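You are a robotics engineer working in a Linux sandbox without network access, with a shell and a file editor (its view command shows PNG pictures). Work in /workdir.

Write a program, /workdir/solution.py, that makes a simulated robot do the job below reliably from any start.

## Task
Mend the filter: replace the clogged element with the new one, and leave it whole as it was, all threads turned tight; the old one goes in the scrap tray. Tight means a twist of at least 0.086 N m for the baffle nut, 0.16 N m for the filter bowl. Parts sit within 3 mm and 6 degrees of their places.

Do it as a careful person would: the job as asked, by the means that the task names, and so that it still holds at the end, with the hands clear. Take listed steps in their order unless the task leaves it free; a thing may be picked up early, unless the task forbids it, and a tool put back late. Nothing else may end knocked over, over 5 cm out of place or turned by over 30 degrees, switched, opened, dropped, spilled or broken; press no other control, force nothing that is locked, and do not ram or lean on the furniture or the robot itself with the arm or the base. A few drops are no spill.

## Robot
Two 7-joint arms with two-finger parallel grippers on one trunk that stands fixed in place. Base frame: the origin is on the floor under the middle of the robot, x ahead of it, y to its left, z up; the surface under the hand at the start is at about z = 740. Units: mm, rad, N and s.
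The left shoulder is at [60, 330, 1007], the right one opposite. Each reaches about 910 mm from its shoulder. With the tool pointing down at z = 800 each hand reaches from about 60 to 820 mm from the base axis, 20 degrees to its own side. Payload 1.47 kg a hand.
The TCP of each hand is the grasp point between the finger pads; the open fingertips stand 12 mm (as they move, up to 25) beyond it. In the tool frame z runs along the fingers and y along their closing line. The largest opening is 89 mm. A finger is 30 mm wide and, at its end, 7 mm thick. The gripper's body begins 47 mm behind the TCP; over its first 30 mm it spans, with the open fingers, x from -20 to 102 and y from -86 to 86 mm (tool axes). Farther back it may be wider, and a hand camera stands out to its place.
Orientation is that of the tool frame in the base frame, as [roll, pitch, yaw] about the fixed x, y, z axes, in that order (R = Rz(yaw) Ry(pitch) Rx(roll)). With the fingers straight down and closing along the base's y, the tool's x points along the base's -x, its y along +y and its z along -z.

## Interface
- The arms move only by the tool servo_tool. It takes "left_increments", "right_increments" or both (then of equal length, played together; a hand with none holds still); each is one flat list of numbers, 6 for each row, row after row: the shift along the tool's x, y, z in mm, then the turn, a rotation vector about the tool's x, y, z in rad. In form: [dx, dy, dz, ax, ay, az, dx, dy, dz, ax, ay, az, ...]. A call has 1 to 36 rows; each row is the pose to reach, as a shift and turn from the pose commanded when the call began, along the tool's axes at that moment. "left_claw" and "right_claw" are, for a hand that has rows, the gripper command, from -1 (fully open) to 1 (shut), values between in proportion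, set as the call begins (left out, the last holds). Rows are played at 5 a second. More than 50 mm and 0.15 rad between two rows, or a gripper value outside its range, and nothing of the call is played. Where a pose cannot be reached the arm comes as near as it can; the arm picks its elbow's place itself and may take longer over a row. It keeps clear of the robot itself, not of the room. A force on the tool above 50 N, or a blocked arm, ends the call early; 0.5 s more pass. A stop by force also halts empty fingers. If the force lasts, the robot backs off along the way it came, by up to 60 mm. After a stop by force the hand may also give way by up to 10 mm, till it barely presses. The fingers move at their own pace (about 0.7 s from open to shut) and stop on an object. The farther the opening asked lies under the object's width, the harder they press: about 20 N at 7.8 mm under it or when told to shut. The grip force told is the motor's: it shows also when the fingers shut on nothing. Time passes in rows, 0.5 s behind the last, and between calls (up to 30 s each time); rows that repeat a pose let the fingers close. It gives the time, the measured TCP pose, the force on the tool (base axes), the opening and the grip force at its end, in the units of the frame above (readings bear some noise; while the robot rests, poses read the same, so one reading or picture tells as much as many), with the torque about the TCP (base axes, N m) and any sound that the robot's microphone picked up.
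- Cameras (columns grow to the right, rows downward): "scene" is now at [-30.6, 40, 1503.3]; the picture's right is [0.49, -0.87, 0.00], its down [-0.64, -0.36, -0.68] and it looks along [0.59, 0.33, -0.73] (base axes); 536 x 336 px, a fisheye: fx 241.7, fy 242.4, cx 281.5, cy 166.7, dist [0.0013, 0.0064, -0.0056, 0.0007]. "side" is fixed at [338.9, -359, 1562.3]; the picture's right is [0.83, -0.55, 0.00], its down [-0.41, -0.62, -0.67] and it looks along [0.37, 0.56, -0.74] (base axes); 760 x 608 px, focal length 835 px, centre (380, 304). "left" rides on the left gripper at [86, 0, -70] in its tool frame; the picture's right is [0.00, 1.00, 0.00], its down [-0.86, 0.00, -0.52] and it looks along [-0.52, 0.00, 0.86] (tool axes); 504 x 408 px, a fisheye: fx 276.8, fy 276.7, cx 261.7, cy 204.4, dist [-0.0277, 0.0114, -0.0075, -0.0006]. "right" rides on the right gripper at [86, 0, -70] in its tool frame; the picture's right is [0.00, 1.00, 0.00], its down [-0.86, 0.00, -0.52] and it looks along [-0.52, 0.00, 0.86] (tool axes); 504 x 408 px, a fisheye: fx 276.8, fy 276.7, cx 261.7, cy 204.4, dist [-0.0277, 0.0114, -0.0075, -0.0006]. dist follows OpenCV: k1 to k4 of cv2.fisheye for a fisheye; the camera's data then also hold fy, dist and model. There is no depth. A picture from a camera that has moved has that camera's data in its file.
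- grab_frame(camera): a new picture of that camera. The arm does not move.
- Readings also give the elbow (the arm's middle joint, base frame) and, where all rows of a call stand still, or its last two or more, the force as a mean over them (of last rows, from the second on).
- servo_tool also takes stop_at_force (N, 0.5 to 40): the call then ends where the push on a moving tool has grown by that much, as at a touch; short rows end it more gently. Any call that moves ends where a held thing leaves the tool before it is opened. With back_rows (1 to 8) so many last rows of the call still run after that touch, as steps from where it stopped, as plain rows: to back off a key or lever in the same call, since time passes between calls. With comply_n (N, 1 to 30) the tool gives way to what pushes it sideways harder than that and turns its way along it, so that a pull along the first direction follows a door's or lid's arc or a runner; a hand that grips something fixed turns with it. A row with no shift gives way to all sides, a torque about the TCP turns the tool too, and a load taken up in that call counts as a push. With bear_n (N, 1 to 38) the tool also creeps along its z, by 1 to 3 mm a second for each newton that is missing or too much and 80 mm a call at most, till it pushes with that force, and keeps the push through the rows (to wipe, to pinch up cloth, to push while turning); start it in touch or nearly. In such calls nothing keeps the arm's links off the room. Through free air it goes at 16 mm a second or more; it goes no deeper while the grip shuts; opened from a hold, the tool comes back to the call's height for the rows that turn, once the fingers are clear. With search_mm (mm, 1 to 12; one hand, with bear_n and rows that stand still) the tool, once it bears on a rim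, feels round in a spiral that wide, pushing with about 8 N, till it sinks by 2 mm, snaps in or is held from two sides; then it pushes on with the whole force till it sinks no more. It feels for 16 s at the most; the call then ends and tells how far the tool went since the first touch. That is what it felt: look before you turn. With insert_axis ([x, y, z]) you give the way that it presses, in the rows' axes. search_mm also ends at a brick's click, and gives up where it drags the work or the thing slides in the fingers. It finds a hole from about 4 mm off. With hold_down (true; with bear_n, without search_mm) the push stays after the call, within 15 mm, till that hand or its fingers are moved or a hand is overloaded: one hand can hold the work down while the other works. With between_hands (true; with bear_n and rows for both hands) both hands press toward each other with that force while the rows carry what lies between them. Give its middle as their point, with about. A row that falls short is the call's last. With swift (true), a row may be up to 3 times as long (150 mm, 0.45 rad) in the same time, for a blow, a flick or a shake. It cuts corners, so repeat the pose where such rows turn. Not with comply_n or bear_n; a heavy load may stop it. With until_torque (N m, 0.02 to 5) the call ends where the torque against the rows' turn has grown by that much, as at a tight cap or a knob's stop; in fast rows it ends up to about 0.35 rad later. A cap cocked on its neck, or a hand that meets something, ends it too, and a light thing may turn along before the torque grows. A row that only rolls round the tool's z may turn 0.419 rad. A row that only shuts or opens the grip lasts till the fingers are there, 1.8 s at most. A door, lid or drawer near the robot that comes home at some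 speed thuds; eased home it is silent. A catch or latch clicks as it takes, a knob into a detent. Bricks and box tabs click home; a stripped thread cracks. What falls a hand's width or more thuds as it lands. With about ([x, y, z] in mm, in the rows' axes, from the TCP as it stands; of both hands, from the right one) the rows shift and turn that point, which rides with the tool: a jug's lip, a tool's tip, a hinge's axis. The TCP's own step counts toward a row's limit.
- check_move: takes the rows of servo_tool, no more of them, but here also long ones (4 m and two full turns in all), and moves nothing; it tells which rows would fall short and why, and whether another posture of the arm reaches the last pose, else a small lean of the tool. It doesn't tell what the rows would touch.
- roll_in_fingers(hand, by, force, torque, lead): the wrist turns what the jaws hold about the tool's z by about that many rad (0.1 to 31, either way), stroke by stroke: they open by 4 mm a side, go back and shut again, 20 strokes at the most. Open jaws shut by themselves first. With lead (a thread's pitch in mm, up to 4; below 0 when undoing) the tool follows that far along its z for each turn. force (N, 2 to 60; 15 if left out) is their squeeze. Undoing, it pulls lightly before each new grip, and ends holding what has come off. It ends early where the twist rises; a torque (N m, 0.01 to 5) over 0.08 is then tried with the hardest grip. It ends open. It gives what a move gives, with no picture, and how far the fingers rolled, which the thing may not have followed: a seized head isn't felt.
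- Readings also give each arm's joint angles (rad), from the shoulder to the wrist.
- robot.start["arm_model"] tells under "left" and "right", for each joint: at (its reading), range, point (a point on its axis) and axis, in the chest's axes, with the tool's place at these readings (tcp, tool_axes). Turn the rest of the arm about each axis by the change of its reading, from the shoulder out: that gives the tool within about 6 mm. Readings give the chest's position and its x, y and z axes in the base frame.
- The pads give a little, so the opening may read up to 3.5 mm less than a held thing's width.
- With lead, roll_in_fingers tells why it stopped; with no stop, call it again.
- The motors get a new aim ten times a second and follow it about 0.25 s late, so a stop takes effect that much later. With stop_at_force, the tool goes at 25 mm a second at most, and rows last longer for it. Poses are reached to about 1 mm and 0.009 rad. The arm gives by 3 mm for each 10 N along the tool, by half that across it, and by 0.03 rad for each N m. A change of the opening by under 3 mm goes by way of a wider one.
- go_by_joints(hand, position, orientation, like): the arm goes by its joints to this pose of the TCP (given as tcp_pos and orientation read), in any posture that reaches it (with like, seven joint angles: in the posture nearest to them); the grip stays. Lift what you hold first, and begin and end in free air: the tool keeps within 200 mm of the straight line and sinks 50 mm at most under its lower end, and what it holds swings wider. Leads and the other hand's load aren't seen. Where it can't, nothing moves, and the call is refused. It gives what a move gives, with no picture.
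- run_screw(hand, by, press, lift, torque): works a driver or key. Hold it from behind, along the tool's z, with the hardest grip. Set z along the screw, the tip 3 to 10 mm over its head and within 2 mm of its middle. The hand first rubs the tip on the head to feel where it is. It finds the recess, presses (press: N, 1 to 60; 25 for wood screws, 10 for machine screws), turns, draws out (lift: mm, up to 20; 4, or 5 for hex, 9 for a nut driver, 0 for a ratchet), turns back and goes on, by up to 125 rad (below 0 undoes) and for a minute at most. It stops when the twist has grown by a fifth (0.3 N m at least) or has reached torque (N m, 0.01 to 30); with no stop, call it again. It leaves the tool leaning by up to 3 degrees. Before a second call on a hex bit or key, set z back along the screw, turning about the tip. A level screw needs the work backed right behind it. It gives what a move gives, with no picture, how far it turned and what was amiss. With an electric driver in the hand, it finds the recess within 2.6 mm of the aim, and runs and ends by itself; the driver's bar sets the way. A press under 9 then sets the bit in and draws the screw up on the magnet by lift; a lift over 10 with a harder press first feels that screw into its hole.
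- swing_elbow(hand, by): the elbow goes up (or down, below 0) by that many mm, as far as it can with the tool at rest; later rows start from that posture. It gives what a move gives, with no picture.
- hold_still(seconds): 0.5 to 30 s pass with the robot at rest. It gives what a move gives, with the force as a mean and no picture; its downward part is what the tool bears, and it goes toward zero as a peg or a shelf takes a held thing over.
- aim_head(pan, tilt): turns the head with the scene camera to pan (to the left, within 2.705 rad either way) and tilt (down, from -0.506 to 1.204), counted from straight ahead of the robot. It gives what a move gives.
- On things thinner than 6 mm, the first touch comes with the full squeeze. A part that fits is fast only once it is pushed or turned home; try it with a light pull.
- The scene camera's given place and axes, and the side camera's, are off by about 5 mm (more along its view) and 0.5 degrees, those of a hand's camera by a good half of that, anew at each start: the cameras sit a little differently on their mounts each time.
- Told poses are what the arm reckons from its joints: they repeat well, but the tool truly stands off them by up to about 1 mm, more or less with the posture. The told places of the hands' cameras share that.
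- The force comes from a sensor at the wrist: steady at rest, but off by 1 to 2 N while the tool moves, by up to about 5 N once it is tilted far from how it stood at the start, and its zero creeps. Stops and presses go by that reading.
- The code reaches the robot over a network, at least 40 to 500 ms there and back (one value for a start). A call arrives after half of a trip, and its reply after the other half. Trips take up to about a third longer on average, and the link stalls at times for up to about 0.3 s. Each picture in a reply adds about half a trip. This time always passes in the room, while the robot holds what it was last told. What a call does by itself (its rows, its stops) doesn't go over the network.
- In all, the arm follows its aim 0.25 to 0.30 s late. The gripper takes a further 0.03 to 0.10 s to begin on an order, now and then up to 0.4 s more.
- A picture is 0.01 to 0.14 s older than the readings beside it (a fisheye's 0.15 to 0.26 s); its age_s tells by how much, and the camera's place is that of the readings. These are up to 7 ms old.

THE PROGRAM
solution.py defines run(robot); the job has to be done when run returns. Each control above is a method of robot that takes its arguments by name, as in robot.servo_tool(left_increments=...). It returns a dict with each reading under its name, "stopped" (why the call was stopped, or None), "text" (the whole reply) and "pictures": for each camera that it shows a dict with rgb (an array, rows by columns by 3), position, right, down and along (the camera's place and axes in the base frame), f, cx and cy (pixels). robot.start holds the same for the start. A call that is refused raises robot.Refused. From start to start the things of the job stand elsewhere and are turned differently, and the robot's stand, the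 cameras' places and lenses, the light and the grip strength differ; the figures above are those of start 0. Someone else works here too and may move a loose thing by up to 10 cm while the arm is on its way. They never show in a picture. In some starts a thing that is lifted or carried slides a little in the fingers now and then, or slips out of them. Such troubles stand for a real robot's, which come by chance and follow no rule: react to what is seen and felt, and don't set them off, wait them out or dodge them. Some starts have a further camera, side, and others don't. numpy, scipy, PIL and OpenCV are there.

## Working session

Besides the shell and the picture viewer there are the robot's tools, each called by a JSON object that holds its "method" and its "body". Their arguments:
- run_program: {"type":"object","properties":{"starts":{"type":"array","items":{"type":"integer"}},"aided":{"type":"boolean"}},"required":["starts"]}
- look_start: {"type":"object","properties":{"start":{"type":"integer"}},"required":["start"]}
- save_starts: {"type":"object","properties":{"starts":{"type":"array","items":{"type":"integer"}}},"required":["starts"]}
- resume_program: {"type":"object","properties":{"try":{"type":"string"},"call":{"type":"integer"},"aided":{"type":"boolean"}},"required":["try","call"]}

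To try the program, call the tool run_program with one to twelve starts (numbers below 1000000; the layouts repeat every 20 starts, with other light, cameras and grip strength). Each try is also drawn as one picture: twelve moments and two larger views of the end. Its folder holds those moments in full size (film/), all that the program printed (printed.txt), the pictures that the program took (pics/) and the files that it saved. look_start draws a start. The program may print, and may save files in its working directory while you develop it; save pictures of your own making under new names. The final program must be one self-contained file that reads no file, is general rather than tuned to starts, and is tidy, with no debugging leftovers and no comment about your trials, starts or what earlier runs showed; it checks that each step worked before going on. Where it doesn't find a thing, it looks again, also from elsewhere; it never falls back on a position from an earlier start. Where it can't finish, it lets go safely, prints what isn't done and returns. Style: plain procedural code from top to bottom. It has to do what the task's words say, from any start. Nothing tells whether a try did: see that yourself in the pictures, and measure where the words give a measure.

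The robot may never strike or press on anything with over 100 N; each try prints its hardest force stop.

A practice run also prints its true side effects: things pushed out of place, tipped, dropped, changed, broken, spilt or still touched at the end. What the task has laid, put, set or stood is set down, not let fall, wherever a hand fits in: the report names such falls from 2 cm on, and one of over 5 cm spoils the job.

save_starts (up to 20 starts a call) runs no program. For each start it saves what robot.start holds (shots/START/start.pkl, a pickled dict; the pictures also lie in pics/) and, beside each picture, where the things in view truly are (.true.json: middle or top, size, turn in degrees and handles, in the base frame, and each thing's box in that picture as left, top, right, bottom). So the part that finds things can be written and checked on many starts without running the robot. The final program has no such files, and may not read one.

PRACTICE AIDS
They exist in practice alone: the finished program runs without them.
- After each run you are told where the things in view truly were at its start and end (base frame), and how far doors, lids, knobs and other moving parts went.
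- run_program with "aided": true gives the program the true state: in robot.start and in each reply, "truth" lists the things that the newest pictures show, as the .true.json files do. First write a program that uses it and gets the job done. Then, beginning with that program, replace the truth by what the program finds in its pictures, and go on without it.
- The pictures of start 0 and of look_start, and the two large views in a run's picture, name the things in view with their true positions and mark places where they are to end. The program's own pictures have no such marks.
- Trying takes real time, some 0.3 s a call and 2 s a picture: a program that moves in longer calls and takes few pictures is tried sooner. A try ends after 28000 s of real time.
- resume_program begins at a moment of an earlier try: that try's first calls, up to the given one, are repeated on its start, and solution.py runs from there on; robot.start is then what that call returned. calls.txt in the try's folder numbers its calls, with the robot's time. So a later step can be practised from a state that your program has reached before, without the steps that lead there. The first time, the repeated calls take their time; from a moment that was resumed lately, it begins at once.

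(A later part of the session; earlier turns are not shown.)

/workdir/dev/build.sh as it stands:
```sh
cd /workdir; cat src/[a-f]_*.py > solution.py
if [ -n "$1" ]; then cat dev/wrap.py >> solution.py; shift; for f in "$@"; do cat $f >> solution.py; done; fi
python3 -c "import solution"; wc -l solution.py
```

{"method": "run_program", "body": {"starts": [304,301,302,303,305,307,309,314,318,311,312,319], "aided": true}}

```text
start 304: the program ran to its end; ended at 700 s after 304 calls; force stops 0; side effects: none; picture: runs/034_start304/film.png
truly, at the start (base frame, mm): new element middle [466.0, -22.0, 757.0], turned 116.0 degrees; baffle nut middle [548.0, -10.0, 827.0], turned -90.0 degrees; filter bowl middle [548.0, -10.0, 828.0], turned -90.0 degrees; clogged element middle [548.0, -10.0, 801.0], turned -90.0 degrees; scrap tray top [622.0, 168.0, 744.0], turned -118.0 degrees; core plate middle [508.0, -213.0, 749.0], turned -90.0 degrees; ejector plate middle [393.0, -223.0, 772.0], turned -90.0 degrees; cavity plate middle [623.0, -213.0, 751.0], turned -90.0 degrees; spares tray middle [478.0, 150.0, 746.0], turned -90.0 degrees; scrap tray middle [622.0, 168.0, 755.0], turned -118.0 degrees
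truly, at the end (base frame, mm): new element middle [549.0, -10.0, 801.0], turned 122.0 degrees; baffle nut middle [548.0, -10.0, 827.0], turned 37.0 degrees; filter bowl middle [548.0, -10.0, 828.0], turned 143.0 degrees; clogged element middle [622.0, 168.0, 761.0], turned -34.0 degrees; scrap tray top [622.0, 168.0, 744.0], turned -118.0 degrees; spares tray middle [478.0, 150.0, 746.0], turned -90.0 degrees; scrap tray middle [622.0, 168.0, 755.0], turned -118.0 degrees; core plate middle [508.0, -213.0, 749.0], turned -90.0 degrees; cavity plate middle [623.0, -213.0, 751.0], turned -90.0 degrees; ejector plate middle [393.0, -223.0, 772.0], turned -90.0 degrees; leaflet middle [820.0, 193.0, 873.0], turned -87.0 degrees; spacer block middle [393.0, -623.0, 757.0], turned -90.0 degrees
['The baffle nut is tight at 0.16 N m.', 'The filter bowl is tight at 0.28 N m.', 'The filter is mended.'] calls 304 pics 21 {'out': 383, 'F': 5, 'dq': 0.09} -0.59 -0.1 -0.3 0.33 0.33 M0.16 -0.2 M0.28 -0.3

start 301: the program ran to its end; ended at 620 s after 309 calls; force stops 0; side effects: none; picture: runs/034_start301/film.png
truly, at the start (base frame, mm): new element middle [465.0, 55.0, 757.0], turned 52.0 degrees; baffle nut middle [548.0, -10.0, 827.0], turned -90.0 degrees; filter bowl middle [548.0, -10.0, 828.0], turned -90.0 degrees; clogged element middle [548.0, -10.0, 801.0], turned -90.0 degrees; scrap tray top [639.0, 138.0, 744.0], turned -62.0 degrees; spares tray middle [478.0, 150.0, 746.0], turned -90.0 degrees; ejector plate middle [393.0, -223.0, 772.0], turned -90.0 degrees; core plate middle [508.0, -213.0, 749.0], turned -90.0 degrees; scrap tray middle [639.0, 138.0, 755.0], turned -62.0 degrees; cavity plate middle [623.0, -213.0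, 751.0], turned -90.0 degrees
truly, at the end (base frame, mm): new element middle [548.0, -10.0, 801.0], turned -17.0 degrees; baffle nut middle [548.0, -10.0, 827.0], turned 25.0 degrees; filter bowl middle [548.0, -10.0, 828.0], turned 137.0 degrees; clogged element middle [639.0, 138.0, 761.0], turned -39.0 degrees; scrap tray top [639.0, 138.0, 744.0], turned -62.0 degrees; scrap tray middle [639.0, 138.0, 755.0], turned -62.0 degrees; spares tray middle [478.0, 150.0, 746.0], turned -90.0 degrees; core plate middle [508.0, -213.0, 749.0], turned -90.0 degrees; cavity plate middle [623.0, -213.0, 751.0], turned -90.0 degrees; ejector plate middle [393.0, -223.0, 772.0], turned -90.0 degrees; leaflet middle [903.0, 89.0, 873.0], turned -85.0 degrees; spacer block middle [393.0, -623.0, 757.0], turned -90.0 degrees
['The baffle nut is tight at 0.19 N m.', 'The filter bowl is tight at 0.27 N m.', 'The filter is mended.'] calls 309 pics 21 {'out': 415, 'F': 5, 'dq': 0.1} -0.19 0.3 -0.1 0.33 0.43 M0.19 -0.2 M0.27 -0.0

start 302: the program ran to its end; ended at 659 s after 310 calls; force stops 0; side effects: none; picture: runs/034_start302/film.png
truly, at the start (base frame, mm): new element middle [640.0, -2.0, 757.0], turned 135.0 degrees; baffle nut middle [548.0, -10.0, 827.0], turned -90.0 degrees; filter bowl middle [548.0, -10.0, 828.0], turned -90.0 degrees; clogged element middle [548.0, -10.0, 801.0], turned -90.0 degrees; scrap tray top [623.0, 165.0, 744.0], turned -77.0 degrees; spares tray middle [478.0, 150.0, 746.0], turned -90.0 degrees; ejector plate middle [393.0, -223.0, 772.0], turned -90.0 degrees; core plate middle [508.0, -213.0, 749.0], turned -90.0 degrees; scrap tray middle [623.0, 165.0, 755.0], turned -77.0 degrees
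truly, at the end (base frame, mm): new element middle [548.0, -10.0, 801.0], turned 15.0 degrees; baffle nut middle [548.0, -10.0, 827.0], turned 21.0 degrees; filter bowl middle [548.0, -10.0, 828.0], turned 137.0 degrees; clogged element middle [623.0, 164.0, 761.0], turned -72.0 degrees; scrap tray top [623.0, 165.0, 744.0], turned -77.0 degrees; spares tray middle [478.0, 150.0, 746.0], turned -90.0 degrees; scrap tray middle [623.0, 165.0, 755.0], turned -77.0 degrees; core plate middle [508.0, -213.0, 749.0], turned -90.0 degrees; cavity plate middle [623.0, -213.0, 751.0], turned -90.0 degrees; ejector plate middle [393.0, -223.0, 772.0], turned -90.0 degrees; leaflet middle [877.0, 55.0, 873.0], turned -81.0 degrees; spacer block middle [393.0, -623.0, 757.0], turned -90.0 degrees
['The baffle nut is tight at 0.20 N m.', 'The filter bowl is tight at 0.26 N m.', 'The filter is mended.'] calls 310 pics 21 {'out': 413, 'F': 7, 'dq': 0.09} 0.11 -0.2 -0.3 0.13 0.03 M0.20 -0.7 M0.26 -0.2

start 303: the program ran to its end; ended at 614 s after 301 calls; force stops 0; side effects: none; picture: runs/034_start303/film.png
truly, at the start (base frame, mm): new element middle [446.0, -36.0, 757.0], turned -135.0 degrees; baffle nut middle [548.0, -10.0, 827.0], turned -90.0 degrees; filter bowl middle [548.0, -10.0, 828.0], turned -90.0 degrees; clogged element middle [548.0, -10.0, 801.0], turned -90.0 degrees; scrap tray top [609.0, 180.0, 744.0], turned -82.0 degrees; spares tray middle [478.0, 150.0, 746.0], turned -90.0 degrees; scrap tray middle [609.0, 180.0, 755.0], turned -82.0 degrees; ejector plate middle [393.0, -223.0, 772.0], turned -90.0 degrees; core plate middle [508.0, -213.0, 749.0], turned -90.0 degrees
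truly, at the end (base frame, mm): new element middle [548.0, -10.0, 801.0], turned -172.0 degrees; baffle nut middle [548.0, -10.0, 827.0], turned 37.0 degrees; filter bowl middle [548.0, -10.0, 828.0], turned 113.0 degrees; clogged element middle [609.0, 177.0, 761.0], turned -48.0 degrees; scrap tray top [609.0, 180.0, 744.0], turned -82.0 degrees; spares tray middle [478.0, 150.0, 746.0], turned -90.0 degrees; scrap tray middle [609.0, 180.0, 755.0], turned -82.0 degrees; leaflet middle [805.0, 94.0, 873.0], turned -90.0 degrees; core plate middle [508.0, -213.0, 749.0], turned -90.0 degrees; cavity plate middle [623.0, -213.0, 751.0], turned -90.0 degrees; ejector plate middle [393.0, -223.0, 772.0], turned -90.0 degrees; spacer block middle [393.0, -623.0, 757.0], turned -90.0 degrees
['The baffle nut is tight at 0.16 N m.', 'The filter bowl is tight at 0.26 N m.', 'The filter is mended.'] calls 301 pics 21 {'out': 384, 'F': 5, 'dq': 0.15} 0.11 0.1 -0.2 0.13 0.33 M0.16 -0.5 M0.26 -0.2

start 305: the program ran to its end; ended at 692 s after 300 calls; force stops 0; side effects: none; picture: runs/034_start305/film.png
truly, at the start (base frame, mm): new element middle [669.0, 38.0, 757.0], turned -111.0 degrees; baffle nut middle [548.0, -10.0, 827.0], turned -90.0 degrees; filter bowl middle [548.0, -10.0, 828.0], turned -90.0 degrees; clogged element middle [548.0, -10.0, 801.0], turned -90.0 degrees; scrap tray top [649.0, 190.0, 744.0], turned -87.0 degrees; ejector plate middle [393.0, -223.0, 772.0], turned -90.0 degrees; spares tray middle [478.0, 150.0, 746.0], turned -90.0 degrees; core plate middle [508.0, -213.0, 749.0], turned -90.0 degrees; scrap tray middle [649.0, 190.0, 755.0], turned -87.0 degrees; cavity plate middle [623.0, -213.0,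 751.0], turned -90.0 degrees
truly, at the end (base frame, mm): new element middle [549.0, -10.0, 801.0], turned -155.0 degrees; baffle nut middle [548.0, -10.0, 827.0], turned -4.0 degrees; filter bowl middle [548.0, -10.0, 828.0], turned 134.0 degrees; clogged element middle [649.0, 190.0, 761.0], turned -34.0 degrees; scrap tray top [649.0, 190.0, 744.0], turned -87.0 degrees; spares tray middle [478.0, 150.0, 746.0], turned -90.0 degrees; core plate middle [508.0, -213.0, 749.0], turned -90.0 degrees; cavity plate middle [623.0, -213.0, 751.0], turned -90.0 degrees; scrap tray middle [649.0, 190.0, 755.0], turned -87.0 degrees; leaflet middle [849.0, 73.0, 873.0], turned -86.0 degrees; ejector plate middle [393.0, -223.0, 772.0], turned -90.0 degrees; spacer block middle [393.0, -623.0, 757.0], turned -90.0 degrees
['The baffle nut is tight at 0.25 N m.', 'The filter bowl is tight at 0.27 N m.', 'The filter is mended.'] calls 300 pics 21 {'out': 373, 'F': 5, 'dq': 0.18} -0.39 0.2 -0.2 0.53 0.43 M0.25 0.1 M0.27 0.3

start 307: the program ran to its end; ended at 604 s after 324 calls; force stops 0; side effects: none; picture: runs/034_start307/film.png
truly, at the start (base frame, mm): new element middle [376.0, 23.0, 757.0], turned 68.0 degrees; baffle nut middle [498.0, -10.0, 827.0], turned -90.0 degrees; filter bowl middle [498.0, -10.0, 828.0], turned -90.0 degrees; clogged element middle [498.0, -10.0, 801.0], turned -90.0 degrees; scrap tray top [594.0, 158.0, 744.0], turned -120.0 degrees; core plate middle [458.0, -213.0, 749.0], turned -90.0 degrees; ejector plate middle [343.0, -223.0, 772.0], turned -90.0 degrees; cavity plate middle [573.0, -213.0, 751.0], turned -90.0 degrees; scrap tray middle [594.0, 158.0, 755.0], turned -120.0 degrees; spares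 tray middle [428.0, 150.0, 746.0], turned -90.0 degrees; leaflet middle [812.0, 221.0, 873.0], turned -88.0 degrees
truly, at the end (base frame, mm): new element middle [498.0, -10.0, 801.0], turned 17.0 degrees; baffle nut middle [498.0, -10.0, 827.0], turned 18.0 degrees; filter bowl middle [498.0, -10.0, 828.0], turned 138.0 degrees; clogged element middle [595.0, 157.0, 761.0], turned -35.0 degrees; scrap tray top [594.0, 158.0, 744.0], turned -120.0 degrees; spares tray middle [428.0, 150.0, 746.0], turned -90.0 degrees; scrap tray middle [594.0, 158.0, 755.0], turned -120.0 degrees; core plate middle [458.0, -213.0, 749.0], turned -90.0 degrees; cavity plate middle [573.0, -213.0, 751.0], turned -90.0 degrees; ejector plate middle [343.0, -223.0, 772.0], turned -90.0 degrees; leaflet middle [812.0, 221.0, 873.0], turned -88.0 degrees; spacer block middle [343.0, -623.0, 757.0], turned -90.0 degrees
['The baffle nut is tight at 0.18 N m.', 'The filter bowl is tight at 0.25 N m.', 'The filter is mended.'] calls 324 pics 21 {'out': 444, 'F': 7, 'dq': 0.24} -0.19 -0.2 -0.5 0.13 0.13 M0.18 -0.5 M0.25 0.1

start 309: the program ran to its end; ended at 570 s after 312 calls; force stops 0; side effects: none; picture: runs/034_start309/film.png
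truly, at the start (base frame, mm): new element middle [389.0, -23.0, 757.0], turned 113.0 degrees; baffle nut middle [498.0, -10.0, 827.0], turned -90.0 degrees; filter bowl middle [498.0, -10.0, 828.0], turned -90.0 degrees; clogged element middle [498.0, -10.0, 801.0], turned -90.0 degrees; scrap tray top [608.0, 129.0, 744.0], turned -106.0 degrees; spares tray middle [428.0, 150.0, 746.0], turned -90.0 degrees; scrap tray middle [608.0, 129.0, 755.0], turned -106.0 degrees; ejector plate middle [343.0, -223.0, 772.0], turned -90.0 degrees; core plate middle [458.0, -213.0, 749.0], turned -90.0 degrees; cavity plate middle [573.0, -213.0, 751.0], turned -90.0 degrees
truly, at the end (base frame, mm): new element middle [497.0, -10.0, 801.0], turned 65.0 degrees; baffle nut middle [498.0, -10.0, 827.0], turned 19.0 degrees; filter bowl middle [498.0, -10.0, 828.0], turned 140.0 degrees; clogged element middle [608.0, 127.0, 761.0], turned -27.0 degrees; scrap tray top [608.0, 129.0, 744.0], turned -106.0 degrees; scrap tray middle [608.0, 129.0, 755.0], turned -106.0 degrees; spares tray middle [428.0, 150.0, 746.0], turned -90.0 degrees; core plate middle [458.0, -213.0, 749.0], turned -90.0 degrees; cavity plate middle [573.0, -213.0, 751.0], turned -90.0 degrees; ejector plate middle [343.0, -223.0, 772.0], turned -90.0 degrees; leaflet middle [823.0, 85.0, 873.0], turned -98.0 degrees; spacer block middle [343.0, -623.0, 757.0], turned -90.0 degrees
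['The baffle nut is tight at 0.16 N m.', 'The filter bowl is tight at 0.25 N m.', 'The filter is mended.'] calls 312 pics 21 {'out': 410, 'F': 5, 'dq': 0.11} 0.61 -0.0 -0.1 0.43 0.23 M0.16 -0.1 M0.25 0.1

start 314: the program ran to its end; ended at 903 s after 379 calls; force stops 0; side effects: none; picture: runs/034_start314/film.png
truly, at the start (base frame, mm): new element middle [734.0, 99.0, 757.0], turned 127.0 degrees; baffle nut middle [598.0, -10.0, 827.0], turned -90.0 degrees; filter bowl middle [598.0, -10.0, 828.0], turned -90.0 degrees; clogged element middle [598.0, -10.0, 801.0], turned -90.0 degrees; scrap tray top [467.0, -46.0, 744.0], turned -172.0 degrees; ejector plate middle [443.0, -223.0, 772.0], turned -90.0 degrees; scrap tray middle [467.0, -46.0, 755.0], turned -172.0 degrees; spares tray middle [528.0, 150.0, 746.0], turned -90.0 degrees; core plate middle [558.0, -213.0, 749.0], turned -90.0 degrees
truly, at the end (base frame, mm): new element middle [597.0, -10.0, 801.0], turned 136.0 degrees; baffle nut middle [598.0, -10.0, 827.0], turned 18.0 degrees; filter bowl middle [598.0, -10.0, 828.0], turned 138.0 degrees; clogged element middle [468.0, -45.0, 761.0], turned -32.0 degrees; scrap tray top [467.0, -46.0, 744.0], turned -172.0 degrees; scrap tray middle [467.0, -46.0, 755.0], turned -172.0 degrees; spares tray middle [528.0, 150.0, 746.0], turned -90.0 degrees; core plate middle [558.0, -213.0, 749.0], turned -90.0 degrees; cavity plate middle [673.0, -213.0, 751.0], turned -90.0 degrees; ejector plate middle [443.0, -223.0, 772.0], turned -90.0 degrees; leaflet middle [944.0, 205.0, 873.0], turned -82.0 degrees; spacer block middle [443.0, -623.0, 757.0], turned -90.0 degrees
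['The baffle nut is tight at 0.16 N m.', 'The filter bowl is tight at 0.25 N m.', 'The filter is mended.'] calls 379 pics 42 {'out': 445, 'F': 5, 'dq': 0.09} 0.71 0.1 -0.2 0.73 find(new  err2 tilt0/0) moved(new ele) lean-0.30 0.53 M0.16 -0.1 M0.25 0.2

start 318: the program ran to its end; ended at 634 s after 306 calls; force stops 0; side effects: none; picture: runs/034_start318/film.png
truly, at the start (base frame, mm): new element middle [433.0, 52.0, 757.0], turned 59.0 degrees; baffle nut middle [548.0, -10.0, 827.0], turned -90.0 degrees; filter bowl middle [548.0, -10.0, 828.0], turned -90.0 degrees; clogged element middle [548.0, -10.0, 801.0], turned -90.0 degrees; scrap tray top [603.0, 207.0, 744.0], turned -78.0 degrees; ejector plate middle [393.0, -223.0, 772.0], turned -90.0 degrees; spares tray middle [478.0, 150.0, 746.0], turned -90.0 degrees; scrap tray middle [603.0, 207.0, 755.0], turned -78.0 degrees; core plate middle [508.0, -213.0, 749.0], turned -90.0 degrees; cavity plate middle [623.0, -213.0, 751.0], turned -90.0 degrees
truly, at the end (base frame, mm): new element middle [549.0, -10.0, 801.0], turned 14.0 degrees; baffle nut middle [548.0, -10.0, 827.0], turned 32.0 degrees; filter bowl middle [548.0, -10.0, 828.0], turned 136.0 degrees; clogged element middle [604.0, 204.0, 761.0], turned -34.0 degrees; scrap tray top [603.0, 207.0, 744.0], turned -78.0 degrees; spares tray middle [478.0, 150.0, 746.0], turned -90.0 degrees; core plate middle [508.0, -213.0, 749.0], turned -90.0 degrees; cavity plate middle [623.0, -213.0, 751.0], turned -90.0 degrees; scrap tray middle [603.0, 207.0, 755.0], turned -78.0 degrees; leaflet middle [840.0, 122.0, 873.0], turned -82.0 degrees; ejector plate middle [393.0, -223.0, 772.0], turned -90.0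 degrees; spacer block middle [393.0, -623.0, 757.0], turned -90.0 degrees
['The baffle nut is tight at 0.25 N m.', 'The filter bowl is tight at 0.27 N m.', 'The filter is mended.'] calls 306 pics 23 {'out': 422, 'F': 7, 'dq': 0.2} -0.19 0.1 -0.1 0.53 0.43 M0.25 -0.1 moved(filter ) M0.27 0.1

start 311: the program ran to its end; ended at 678 s after 327 calls; force stops 0; side effects: none; picture: runs/034_start311/film.png
truly, at the start (base frame, mm): new element middle [738.0, 93.0, 757.0], turned -97.0 degrees; baffle nut middle [648.0, 90.0, 827.0], turned -90.0 degrees; filter bowl middle [648.0, 90.0, 828.0], turned -90.0 degrees; clogged element middle [648.0, 90.0, 801.0], turned -90.0 degrees; scrap tray top [699.0, 233.0, 744.0], turned -95.0 degrees; spares tray middle [578.0, 250.0, 746.0], turned -90.0 degrees; ejector plate middle [493.0, -123.0, 772.0], turned -90.0 degrees; core plate middle [608.0, -113.0, 749.0], turned -90.0 degrees; scrap tray middle [699.0, 233.0, 755.0], turned -95.0 degrees
truly, at the end (base frame, mm): new element middle [648.0, 90.0, 801.0], turned 171.0 degrees; baffle nut middle [648.0, 90.0, 827.0], turned 35.0 degrees; filter bowl middle [648.0, 90.0, 828.0], turned 147.0 degrees; clogged element middle [698.0, 234.0, 761.0], turned -54.0 degrees; scrap tray top [699.0, 233.0, 744.0], turned -95.0 degrees; scrap tray middle [699.0, 233.0, 755.0], turned -95.0 degrees; spares tray middle [578.0, 250.0, 746.0], turned -90.0 degrees; core plate middle [608.0, -113.0, 749.0], turned -90.0 degrees; cavity plate middle [723.0, -113.0, 751.0], turned -90.0 degrees; ejector plate middle [493.0, -123.0, 772.0], turned -90.0 degrees; leaflet middle [928.0, 275.0, 873.0], turned -79.0 degrees; spacer block middle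 [493.0, -523.0, 757.0], turned -90.0 degrees; spacer block middle [493.0, -593.0, 757.0], turned -90.0 degrees
['The baffle nut is tight at 0.20 N m.', 'The filter bowl is tight at 0.26 N m.', 'The filter is mended.'] calls 327 pics 25 {'out': 360, 'F': 10, 'dq': 0.1} 0.11 0.1 -0.0 0.33 lean0.20 0.23 M0.20 -0.2 M0.26 -0.1

start 312: the program ran to its end; ended at 588 s after 308 calls; force stops 0; side effects: none; picture: runs/034_start312/film.png
truly, at the start (base frame, mm): new element middle [575.0, 368.0, 757.0], turned -15.0 degrees; baffle nut middle [648.0, 90.0, 827.0], turned -90.0 degrees; filter bowl middle [648.0, 90.0, 828.0], turned -90.0 degrees; clogged element middle [648.0, 90.0, 801.0], turned -90.0 degrees; scrap tray top [718.0, 257.0, 744.0], turned -101.0 degrees; ejector plate middle [493.0, -123.0, 772.0], turned -90.0 degrees; core plate middle [608.0, -113.0, 749.0], turned -90.0 degrees; spares tray middle [578.0, 250.0, 746.0], turned -90.0 degrees; cavity plate middle [723.0, -113.0, 751.0], turned -90.0 degrees
truly, at the end (base frame, mm): new element middle [648.0, 90.0, 801.0], turned -53.0 degrees; baffle nut middle [648.0, 90.0, 827.0], turned 10.0 degrees; filter bowl middle [648.0, 90.0, 828.0], turned 148.0 degrees; clogged element middle [718.0, 257.0, 761.0], turned -52.0 degrees; scrap tray top [718.0, 257.0, 744.0], turned -101.0 degrees; spares tray middle [578.0, 250.0, 746.0], turned -90.0 degrees; scrap tray middle [718.0, 257.0, 755.0], turned -101.0 degrees; core plate middle [608.0, -113.0, 749.0], turned -90.0 degrees; cavity plate middle [723.0, -113.0, 751.0], turned -90.0 degrees; ejector plate middle [493.0, -123.0, 772.0], turned -90.0 degrees; leaflet middle [967.0, 214.0, 873.0], turned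 -109.0 degrees; spacer block middle [493.0, -523.0, 757.0], turned -90.0 degrees; spacer block middle [493.0, -593.0, 757.0], turned -90.0 degrees
['The baffle nut is tight at 0.21 N m.', 'The filter bowl is tight at 0.27 N m.', 'The filter is mended.'] calls 308 pics 21 {'out': 334, 'F': 7, 'dq': 0.1} -0.89 0.1 -0.3 0.63 0.53 M0.21 -0.2 M0.27 0.1

start 319: the program ran to its end; ended at 579 s after 305 calls; force stops 0; side effects: none; picture: runs/034_start319/film.png
truly, at the start (base frame, mm): new element middle [657.0, 56.0, 757.0], turned 88.0 degrees; baffle nut middle [548.0, 40.0, 827.0], turned -90.0 degrees; filter bowl middle [548.0, 40.0, 828.0], turned -90.0 degrees; clogged element middle [548.0, 40.0, 801.0], turned -90.0 degrees; scrap tray top [620.0, 230.0, 744.0], turned -113.0 degrees; ejector plate middle [393.0, -173.0, 772.0], turned -90.0 degrees; core plate middle [508.0, -163.0, 749.0], turned -90.0 degrees; spares tray middle [478.0, 200.0, 746.0], turned -90.0 degrees; cavity plate middle [623.0, -163.0, 751.0], turned -90.0 degrees
truly, at the end (base frame, mm): new element middle [549.0, 40.0, 801.0], turned 48.0 degrees; baffle nut middle [548.0, 40.0, 827.0], turned 93.0 degrees; filter bowl middle [548.0, 40.0, 828.0], turned 147.0 degrees; clogged element middle [620.0, 228.0, 761.0], turned -47.0 degrees; scrap tray top [620.0, 230.0, 744.0], turned -113.0 degrees; spares tray middle [478.0, 200.0, 746.0], turned -90.0 degrees; scrap tray middle [620.0, 230.0, 755.0], turned -113.0 degrees; core plate middle [508.0, -163.0, 749.0], turned -90.0 degrees; cavity plate middle [623.0, -163.0, 751.0], turned -90.0 degrees; ejector plate middle [393.0, -173.0, 772.0], turned -90.0 degrees; leaflet middle [878.0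, 133.0, 873.0], turned -94.0 degrees; spacer block middle [393.0, -573.0, 757.0], turned -90.0 degrees; spacer block middle [393.0, -643.0, 757.0], turned -90.0 degrees
['The baffle nut is tight at 0.18 N m.', 'The filter bowl is tight at 0.27 N m.', 'The filter is mended.'] calls 305 pics 21 {'out': 344, 'F': 6, 'dq': 0.08} -0.09 -0.1 -0.2 0.33 0.23 M0.18 -0.2 M0.27 0.0
```

```bash
cd /workdir; sh dev/build.sh; cp solution.py dev/final_v2.py; wc solution.py; python -c "import ast;ast.parse(open('solution.py').read())"; grep -n "open(\|truth\|pickle" solution.py
```

```text
1202 solution.py
 1202  6944 54390 solution.py
```

```bash
cd /workdir; sed -n 1,420p solution.py
```

```text
"""Mend the air filter with the left arm: bowl off, nut off, swap the element, nut on, bowl on.

Lengths are in mm and angles in rad; x and y are those of the base frame, z counts from the bench.
A hand pose is [x, y, z, yaw, lean]: at yaw 0 and lean 0 the fingers point down and the camera is on
the robot's side; a positive lean raises the camera. A thing's place is (middle, axes).
"""
import time
from itertools import product
from types import SimpleNamespace

import cv2
import numpy as np
from scipy import ndimage
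from scipy.spatial.transform import Rotation

FILTER, TRAY = "filter", "scrap tray"
BOWL, NUT, OLD, NEW = "filter bowl", "baffle nut", "clogged element", "new element"

# seat: height of its foot on the filter; hold: TCP above its middle; width: where it is held;
# rests: the ways it can lie on the bench, as (tilt, height of its middle).
ELEMENT = dict(height=34, radius=12.5, seat=44, hold=22, width=25, pitch=0, rests=[(0, 17), (1.571, 12.5)])
PARTS = {
    BOWL: SimpleNamespace(height=88, radius=27.5, seat=44, hold=7, width=50.5, pitch=3, turns=2.3, tight=0.25,
                          rests=[(0, 44), (1.605, 26)]),
    NUT: SimpleNamespace(height=18, radius=15.5, seat=78, hold=21.5, width=22.7, pitch=1, turns=6, tight=0.16,
                         rests=[(0, 9), (1.93, 13), (np.pi, 9)]),
    OLD: SimpleNamespace(**ELEMENT),
    NEW: SimpleNamespace(**ELEMENT),
}
TRAY_FLOOR, TRAY_RIM = 4, 30
# The filter without its bowl, as blocks of half length, half width and height.
FILTER_BLOCKS = [(44, 57, 11), (38, 33, 23), (12, 38, 38), (28, 28, 56), (14, 14, 96)]

SHELF = 100  # the arm keeps this far from the side wall, which carries a shelf and hooks
TUCK = np.array([1.3, 0.4, -1.3, 0, 0.5, 0.2, -0.3])  # change of the joint angles that brings the elbow in
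READY = np.array([1.7, 0.43, -1.36, 1.55, 0.43, 1.51, -2.54])  # joint angles: hand high over the bench, elbow in
UNSAFE = 200  # the strain at which the arm would touch something or fall short
WIDE_OPEN = 89
SEATED = 2.5  # a part that stands less proud than this is all the way down
CARRY = 170  # at this height the hand and what it holds pass over everything on the bench
LEAN_BACK, LEAN_FORTH = -0.35, 1.15  # a fallen part is gripped at the one lean and stood up at the other
STROKE_START, STROKE = 1.1, 4.0  # the wrist's stroke on a thread, from the bearing of the filter

# How readily a fit shifts along and turns about x, y, z, and how far its passes look for edges.
SLIDE, PERCH, TUMBLE = [5, 5, 0, 0, 0, 0.3], [5, 5, 2, 0, 0, 0.3], [5, 5, 5, 0.2, 0.2, 0.2]
MOUNT = [3, 3, 3, 0.006, 0.006, 0.006]
FINE = (3, 2, 1, 1)
PLAIN = 0.62  # with this share of its outline on edges, a thing is plainly seen

CELL = 4
GRID = np.moveaxis(np.mgrid[140:1000:CELL, -400:700:CELL], 0, -1).astype(float)
LEVELS = np.array([2, 8, 16, 26, 38, 54, 74, 100, 130, 165, 205, 250, 280])

state = SimpleNamespace()


class Stuck(Exception):
    """A step cannot be finished."""


class Mishap(Exception):
    """A part has slipped or jammed: let go of it and begin the step again."""


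# ---------------------------------------------------------------- shapes

def turned(vector):
    return cv2.Rodrigues(np.asarray(vector, float))[0]


def turn_between(axes, other):
    """The rotation vector that takes one set of axes to the other, in the first one's terms."""
    return Rotation.from_matrix(axes.T @ other).as_rotvec()


def lathe(*rings):
    """Corners of a round piece, from (radius, z) pairs."""
    around = np.arange(24) * np.pi / 12
    return np.array([[r * np.cos(a), r * np.sin(a), z] for r, z in rings for a in around])


def block(half_x, half_y, foot, top, chamfer):
    corners = [(half_x - chamfer, half_y), (half_x, half_y - chamfer)]
    return np.array([[i * x, j * y, z] for i, j, (x, y), z in product((-1, 1), (-1, 1), corners, (foot, top))])


# What a thing looks like: convex pieces, each of one colour.
LOOKS = {
    FILTER: [("blue", block(44, 57, 0, 7.5, 1.5)), ("brass", lathe((6, 123), (6, 132)))],
    TRAY: [("red", np.vstack([block(52, 52, -15, -14, 4), block(54.5, 54.5, 14, 15, 5)]))],
    BOWL: [("clear", lathe((27, -44), (27, -30), (25, 20), (21, 30), (10, 35))),
           ("brass", lathe((6, 35), (6, 44)))],
    NUT: [("black", lathe((15.7, -9), (15.7, -7), (10.7, 9)))],
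    OLD: [("brown", lathe((12.5, -17), (12.5, 17)))],
    NEW: [("white", lathe((12.5, -17), (12.5, 17)))],
}


def fingertip(width):
    """How far the fingertips stand beyond the TCP at this opening."""
    return 25 - 13 * ((width - 10) / 79) ** 2


def finger_blocks(width):
    """Pad, knuckle and link of both fingers, each as eight corners in the tool frame."""
    inner, tip = width / 2, fingertip(width)
    levels = [(tip, inner, inner + 7), (tip - 27, inner, inner + 13), (tip - 33, inner, inner + 24),
              (-50, inner, 60 + 0.6 * inner)]
    return [np.array([[x, side * y, z] for z, *ys in pair for y in ys for x in (-15, 15)])
            for side in (-1, 1) for pair in zip(levels, levels[1:])]


def tool_axes(pose):
    return turned([0, 0, pose[3]]) @ np.diag([-1.0, 1, -1]) @ turned([0, pose[4], 0])


# ---------------------------------------------------------------- the arm's posture

def bearing(position):
    """The direction in which a point lies from the left shoulder."""
    shoulder = state.arm["point"][0]
    return np.arctan2(position[1] - shoulder[1], position[0] - shoulder[0])


def wrapped(angle, lowest):
    return lowest + (angle - lowest) % (2 * np.pi)


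def arm_chain(joints):
    """The joints' points and axes, and the tool's position and axes, at these joint angles."""
    turn, shift = np.eye(3), state.chest - state.origin
    points, axes = [], []
    for point, axis, angle in zip(state.arm["point"], state.arm["axis"], joints - state.arm["at"]):
        points.append(turn @ point + shift)
        axes.append(turn @ axis)
        step = turned(axes[-1] * angle)
        turn, shift = step @ turn, step @ (shift - points[-1]) + points[-1]
    return np.array(points), np.array(axes), turn @ state.arm["tcp"] + shift, turn @ state.arm["tool_axes"].T


def follow(joints, pose):
    """The joint angles at which the servo would arrive at a pose, the Jacobian there, and the miss in mm."""
    for _ in range(25):
        points, axes, tcp, tool = arm_chain(joints)
        jacobian = np.vstack([np.cross(axes, tcp - points).T / 1000, axes.T])
        error = np.r_[(pose[:3] - tcp) / 1000, Rotation.from_matrix(tool_axes(pose) @ tool.T).as_rotvec()]
        if np.linalg.norm(error) < 0.001:
            return joints, jacobian, 0
        step = jacobian.T @ np.linalg.solve(jacobian @ jacobian.T + 1e-5 * np.eye(6), error)
        joints = joints + step * min(1, 0.25 / np.abs(step).max())
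    return joints, jacobian, 1000 * np.linalg.norm(error)


def joint_room(joints):
    return np.minimum(joints - state.arm["range"][:, 0], state.arm["range"][:, 1] - joints)


def strain(joints):
    """How bad a posture is, in mm: sticking out toward the side wall, a low wrist, joints near their ends."""
    points, axes, tcp, tool = arm_chain(joints)
    shoulder, elbow, wrist = points[1] - 135 * axes[1], points[3] + 145 * axes[3], points[5] + 100 * axes[5]
    arm_out = max(shoulder[1] + 50, points[2:6, 1].max() + 65, elbow[1] + 10 + 25 * ramp(elbow[2], 500, 420))
    hand_out = max(wrist[1], tcp[1] - 280 * tool[1, 2] + 65)
    over = max(arm_out, hand_out) - state.wall + SHELF
    low = max(0, 150 - min(points[5, 2], wrist[2] + 30)) + max(0, 380 - points[3, 2])
    cramped = np.maximum(0, 0.15 - joint_room(joints)).sum() + max(0, 0.7 - joints[3])
    elbow_out = max(0, joints[2] - 0.5)
    return max(0, over + 25) + 12 * max(0, over) + low + 1000 * (cramped + elbow_out)


def flip_risk(joints):
    """Strain for a shoulder near its singular posture, from where the servo may flip the elbow outward."""
    return 1000 * max(0, 0.38 - np.hypot(joints[1], np.cos(joints[2]))) + 100 * max(0, 0.35 - joints[1])


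def strains_along(joints, route):
    strains = []
    for pose in route:
        joints, _, miss = follow(joints, pose)
        strains.append(strain(joints) + flip_risk(joints) + 50 * miss)
    return strains


def strain_of_reaching(pose):
    """The worst strain of coming down on a pose from carrying height, with the elbow tucked in as need be."""
    heading, above, least = bearing(pose), at_height(pose, CARRY), np.inf
    upright = above * [1, 1, 1, 1, 0] - np.r_[60 * np.cos(heading), 60 * np.sin(heading), 0, 0, 0]
    for tuck in (0, 0.5, 1, 1.3):
        if least > 5:
            joints = np.array([-heading, 0.2, 0, 2, 0, 0.9, pose[3] - np.pi - heading]) + tuck * TUCK
            least = min(least, max(strains_along(follow(joints, upright)[0], np.linspace(above, pose, 3))))
    wrist = pose[:2] - 330 * tool_axes(pose)[:2, 2]
    return least + 3 * max(0, 400 - np.linalg.norm(wrist - state.arm["point"][0, :2]))


def take_posture(joints):
    """Go by the joints to a posture close to the present one."""
    points, _, position, axes = arm_chain(joints)
    note(state.robot.go_by_joints(hand="left", position=(position + state.origin).tolist(), like=joints.tolist(),
                                  orientation=Rotation.from_matrix(axes).as_euler("xyz").tolist()))
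    if np.linalg.norm(state.now["left_elbow"] - state.origin - points[3]) > 100:
        raise Stuck("the arm did not take the posture asked for")


def get_ready():
    """Stand the upper arm upright while the forearm swings away from the side wall, then take the ready posture."""
    start = np.array(state.now["left_joint angles"])
    upright = np.array([start[0], 0, 0.7 - start[0], 1.75, 0, 1.4, np.clip(start[6], -2.5, 2.5)])
    for first, last in ((start, upright), (upright, READY)):
        for joints in np.linspace(first, last, 2 + int(np.abs(last - first).max() / 0.5))[1:]:
            take_posture(joints)


def tuck_elbow(route):
    """With the tool at rest, swing the elbow to where the route has least strain. Tells whether it is then safe."""
    def cost(swing):
        strains = strains_along(swing[-1], route)
        return max(*strains, *map(strain, swing)) + np.mean(strains) + 1.5 * len(swing)

    pose, start = here(), np.array(state.now["left_joint angles"])
    best, least = [start], cost([start]) - 8
    for side in (-1, 1):
        swing, way = [start], side * np.linalg.svd(follow(start, pose)[1])[2][-1]
        while len(swing) < 34 and 1.5 * len(swing) + strain(swing[-1]) < least:
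            joints, jacobian, miss = follow(swing[-1] + 0.15 * way, pose)
            if miss or joint_room(joints).min() < 0.1 or np.abs(joints - swing[-1]).max() > 0.2:
                break
            free = np.linalg.svd(jacobian)[2][-1]
            swing, way = swing + [joints], free * np.sign(free @ way)
            best, least = min((best, least), (swing, cost(swing)), key=lambda option: option[1])
    if max(*strains_along(best[-1], route), *map(strain, best)) > max(UNSAFE, strain(start)):
        return False
    for joints in best[:0:-4][::-1]:
        take_posture(joints)
    return True


# ---------------------------------------------------------------- moving the hand

def measured():
    return (np.array(state.now["left_tcp_pos"]) - state.origin,
            Rotation.from_euler("xyz", state.now["left_orientation"]).as_matrix())


def here():
    """The commanded hand pose, its yaw counted along with the last joint."""
    position, axes = state.aim
    yaw = wrapped(np.arctan2(-axes[0, 1], axes[1, 1]), state.now["left_joint angles"][6] + bearing(position))
    return np.r_[position, yaw, np.arctan2(axes[2, 0], -axes[2, 2])]


def at_height(pose, height):
    return np.r_[pose[:2], height, pose[3:]]


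def note(reply, aim=None):
    """Take in a move's readings and keep track of the commanded pose. Tells whether a touch or a twist ended it."""
    state.now = reply
    position, axes = state.aim = measured()
    why = reply["stopped"] or ""
    if aim and not why:
        off, tilt = position - aim[0], Rotation.from_matrix(axes @ aim[1].T).as_rotvec()
        state.aim = (aim[0] + off * np.where(np.abs(off) > 1.2, 1, 0.25),
                     turned(tilt * np.where(np.abs(tilt) > 0.012, 1, 0.25)) @ aim[1])
    if state.held and (reply["left_width"] < 10 or "left the tool" in why):
        name, state.held = state.held, None
        raise Mishap(f"the {name} slipped out of the fingers")
    if "blocked" in why or "passed its limit" in why:
        raise Stuck(why)
    return bool(why)


def play(rows, width=None, **options):
    position, axes = state.aim
    if width is not None:
        options["left_claw"] = float(np.clip(1 - 2 * width / WIDE_OPEN, -1, 1))
    reply = state.robot.servo_tool(left_increments=np.ravel(rows).tolist(), **options)
    aim = position + axes @ rows[-1][:3], axes @ turned(rows[-1][3:])
    return note(reply, None if "bear_n" in options else aim)


def set_fingers(width):
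    play(np.zeros((1, 6)), width)
    return state.now["left_width"]


def glide(goal, step=40, **options):
    """Move the hand straight to a pose, by up to step mm a row. Tells whether a touch ended the move."""
    start, axes = here(), state.aim[1]
    change, skew = goal - start, turn_between(tool_axes(start), axes)
    count = max(1, np.linalg.norm(change[:3]) / step, (np.linalg.norm(change[3:]) + np.linalg.norm(skew)) / 0.13)
    rows = []
    for share in np.linspace(0, 1, min(36, int(np.ceil(count))) + 1)[1:]:
        tool = tool_axes(start + share * change) @ turned((1 - share) * skew)
        rows.append(np.r_[share * change[:3] @ axes, turn_between(axes, tool)])
    touched = play(rows, **options)
    if not touched and np.any(np.abs(here() - goal) > [15, 15, 15, 0.15, 0.15]):
        raise Stuck("the arm fell short of its aim")
    return touched


def roll(angle, rise=0, step=0.41, wait=0, **options):
    """Turn the upright hand about its own axis, anticlockwise from above, after wait rows at rest."""
    count = min(36 - wait, int(abs(angle) / step) + 1)
    shares = np.r_[np.zeros(wait), np.arange(1, count + 1) / count]
    return play(np.outer(shares, [0, 0, -rise, 0, 0, -angle]), **options)


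def rise():
    if here()[2] < CARRY - 3:
        glide(at_height(here(), CARRY), 12 if state.held else 25)


def feel_down(pose, beyond):
    """Lower the hand till it touches, at most beyond mm under the pose. Gives the touch's height over it, or None."""
    touch = None
    for _ in range(4):
        early = here()[2] > pose[2] + 16 and glide(at_height(pose, pose[2] + 12), 4, stop_at_force=3)
        if not early and not glide(at_height(pose, pose[2] - beyond), 1.2, stop_at_force=2.5):
            return None
        before, touch = touch, measured()[0][2] - pose[2]
        if touch < 1.5 or (before is not None and before - touch < 0.7):
            break
    return touch


def clear_right_arm():
    """Put the right hand in front of its own shoulder, out of the left arm's way."""
    axes = Rotation.from_euler("xyz", state.now["right_orientation"]).as_matrix()
    shift = (np.array([330, -350, 1080]) - state.now["right_tcp_pos"]) @ axes
    rows = np.outer(np.arange(1, 13) / 12, np.r_[shift, 0, 0, 0])
    note(state.robot.servo_tool(right_increments=rows.ravel().tolist()))


# ---------------------------------------------------------------- pictures

def in_camera(view, points):
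    local = (points + state.origin - view.camera["position"]) @ view.axes
    return local @ turned(state.mount[3:]).T + state.mount[:3]


def to_pixels(camera, local):
    """The fisheye's projection of points in its own axes."""
    off_axis = np.hypot(local[..., 0], local[..., 1]) + 1e-9
    angle = np.arctan2(off_axis, local[..., 2])
    scale = angle * np.polyval([*camera["dist"][::-1], 1], np.minimum(angle, 1.3) ** 2) / off_axis
    return local[..., :2] * scale[..., None] * [camera["f"], camera["fy"]] + [camera["cx"], camera["cy"]]


def sample(image, pixels):
    return cv2.remap(image, pixels.astype(np.float32), None, cv2.INTER_LINEAR)


def ramp(value, zero, one):
    return np.clip((value - zero) / (one - zero), 0, 1)


def bench_colour(rgb):
    """The commonest colour in the upper part of a picture of the bench."""
    pixels = rgb[10:250:3, 60:-60:3].reshape(-1, 3) + 8.0
    warmth = np.log(pixels[:, 0] / pixels[:, 2])
    middle = np.median(warmth)
    for reach in (0.1, 0.06, 0.04, 0.04):
        near = np.abs(warmth - middle) < reach
        middle = np.median(warmth[near])
    return np.median(pixels[near], axis=0)


def make_view(camera, hand, width):
    """Sort a picture's pixels by colour, with the bench as the grey card, and mask the gripper."""
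    relative = ((cv2.GaussianBlur(camera["rgb"].astype(float), (0, 0), 0.7) + 8) / state.bench).astype(np.float32)
    red, light, blue = np.moveaxis(np.log(relative), 2, 0)
    warm, green = red - blue, light - (red + blue) / 2
    benchlike = np.float32((np.abs(warm) < 0.1) & (light > -0.3))
    warm_around, light_around = (cv2.blur(benchlike * value, (91, 91)) / (cv2.blur(benchlike, (91, 91)) + 0.1)
                                 for value in (warm, light))
    cool = ramp(cv2.GaussianBlur(warm, (0, 0), 0.8) - np.minimum(warm_around, 0.02), -0.03, -0.09)
    plain = ramp(warm, -0.6, -0.4) * ramp(warm, 0.2, 0.1)
    bright, dark = ramp(light - light_around, 0.1, 0.25), ramp(light, -0.65, -1.0)
    colours = dict(
        blue=ramp(warm, -0.35, -0.75),
        red=ramp(green, -0.15, -0.3) * ramp(warm, 0.1, 0.3),
        brass=ramp(warm, 0.15, 0.4) * ramp(green, 0.0, 0.1),
        brown=ramp(warm, 0.08, 0.18) * ramp(green, -0.3, -0.15) * ramp(green, 0.1, 0.04) * ramp(light, -0.2, -0.5),
        black=plain * np.maximum(dark, cool * ramp(light, -0.3, -0.6)),
        white=plain * np.maximum(bright, cool * (1 - dark)),
        clear=plain * np.maximum(cool, dark),
        bench=(1 - cool) * (1 - dark) * ramp(green, -0.1, -0.05))
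    colours = {name: cv2.morphologyEx(share, cv2.MORPH_OPEN, np.ones((3, 3))) for name, share in colours.items()}
    view = SimpleNamespace(camera=camera, colours=colours,
                           axes=np.column_stack([camera["right"], camera["down"], camera["along"]]),
                           shades=np.dstack([relative[..., 1], 2 * (relative[..., 0] - relative[..., 2])]))
    view.visible = np.zeros(light.shape, np.float32)
    view.visible[4:-45, 4:-4] = 1
    for corners in finger_blocks(width):
        pixels = to_pixels(camera, in_camera(view, hand[:3] + corners @ tool_axes(hand).T))
        cv2.fillConvexPoly(view.visible, cv2.convexHull(pixels.astype(np.int32)), 0)
    view.visible = cv2.erode(view.visible, np.ones((9, 9)))
    patches = ndimage.label(colours["bench"] > 0.7)[0]
    colours["bench"] *= (patches > 0) & (np.bincount(patches.ravel())[patches] > 1500)
    return view


# ---------------------------------------------------------------- finding things in pictures

def outline(view, corners, count=48):
    """Points spread over the outline of a convex piece, and their outward normals in the picture."""
    pixels = to_pixels(view.camera, in_camera(view, corners))
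    first = cv2.convexHull(pixels.astype(np.float32), returnPoints=False).ravel()
    second = np.roll(first, -1)
    sides = pixels[second] - pixels[first]
    lengths = np.linalg.norm(sides, axis=1) + 1e-9
    along = (np.arange(count) + 0.5) * lengths.sum() / count
    side = np.searchsorted(np.cumsum(lengths), along)
    left = ((np.cumsum(lengths)[side] - along) / lengths[side])[:, None]
    normals = sides[side, ::-1] * [1, -1] / lengths[side, None]
    return left * corners[first[side]] + (1 - left) * corners[second[side]], normals


def match_edges(view, colour, corners, middle, reach):
```

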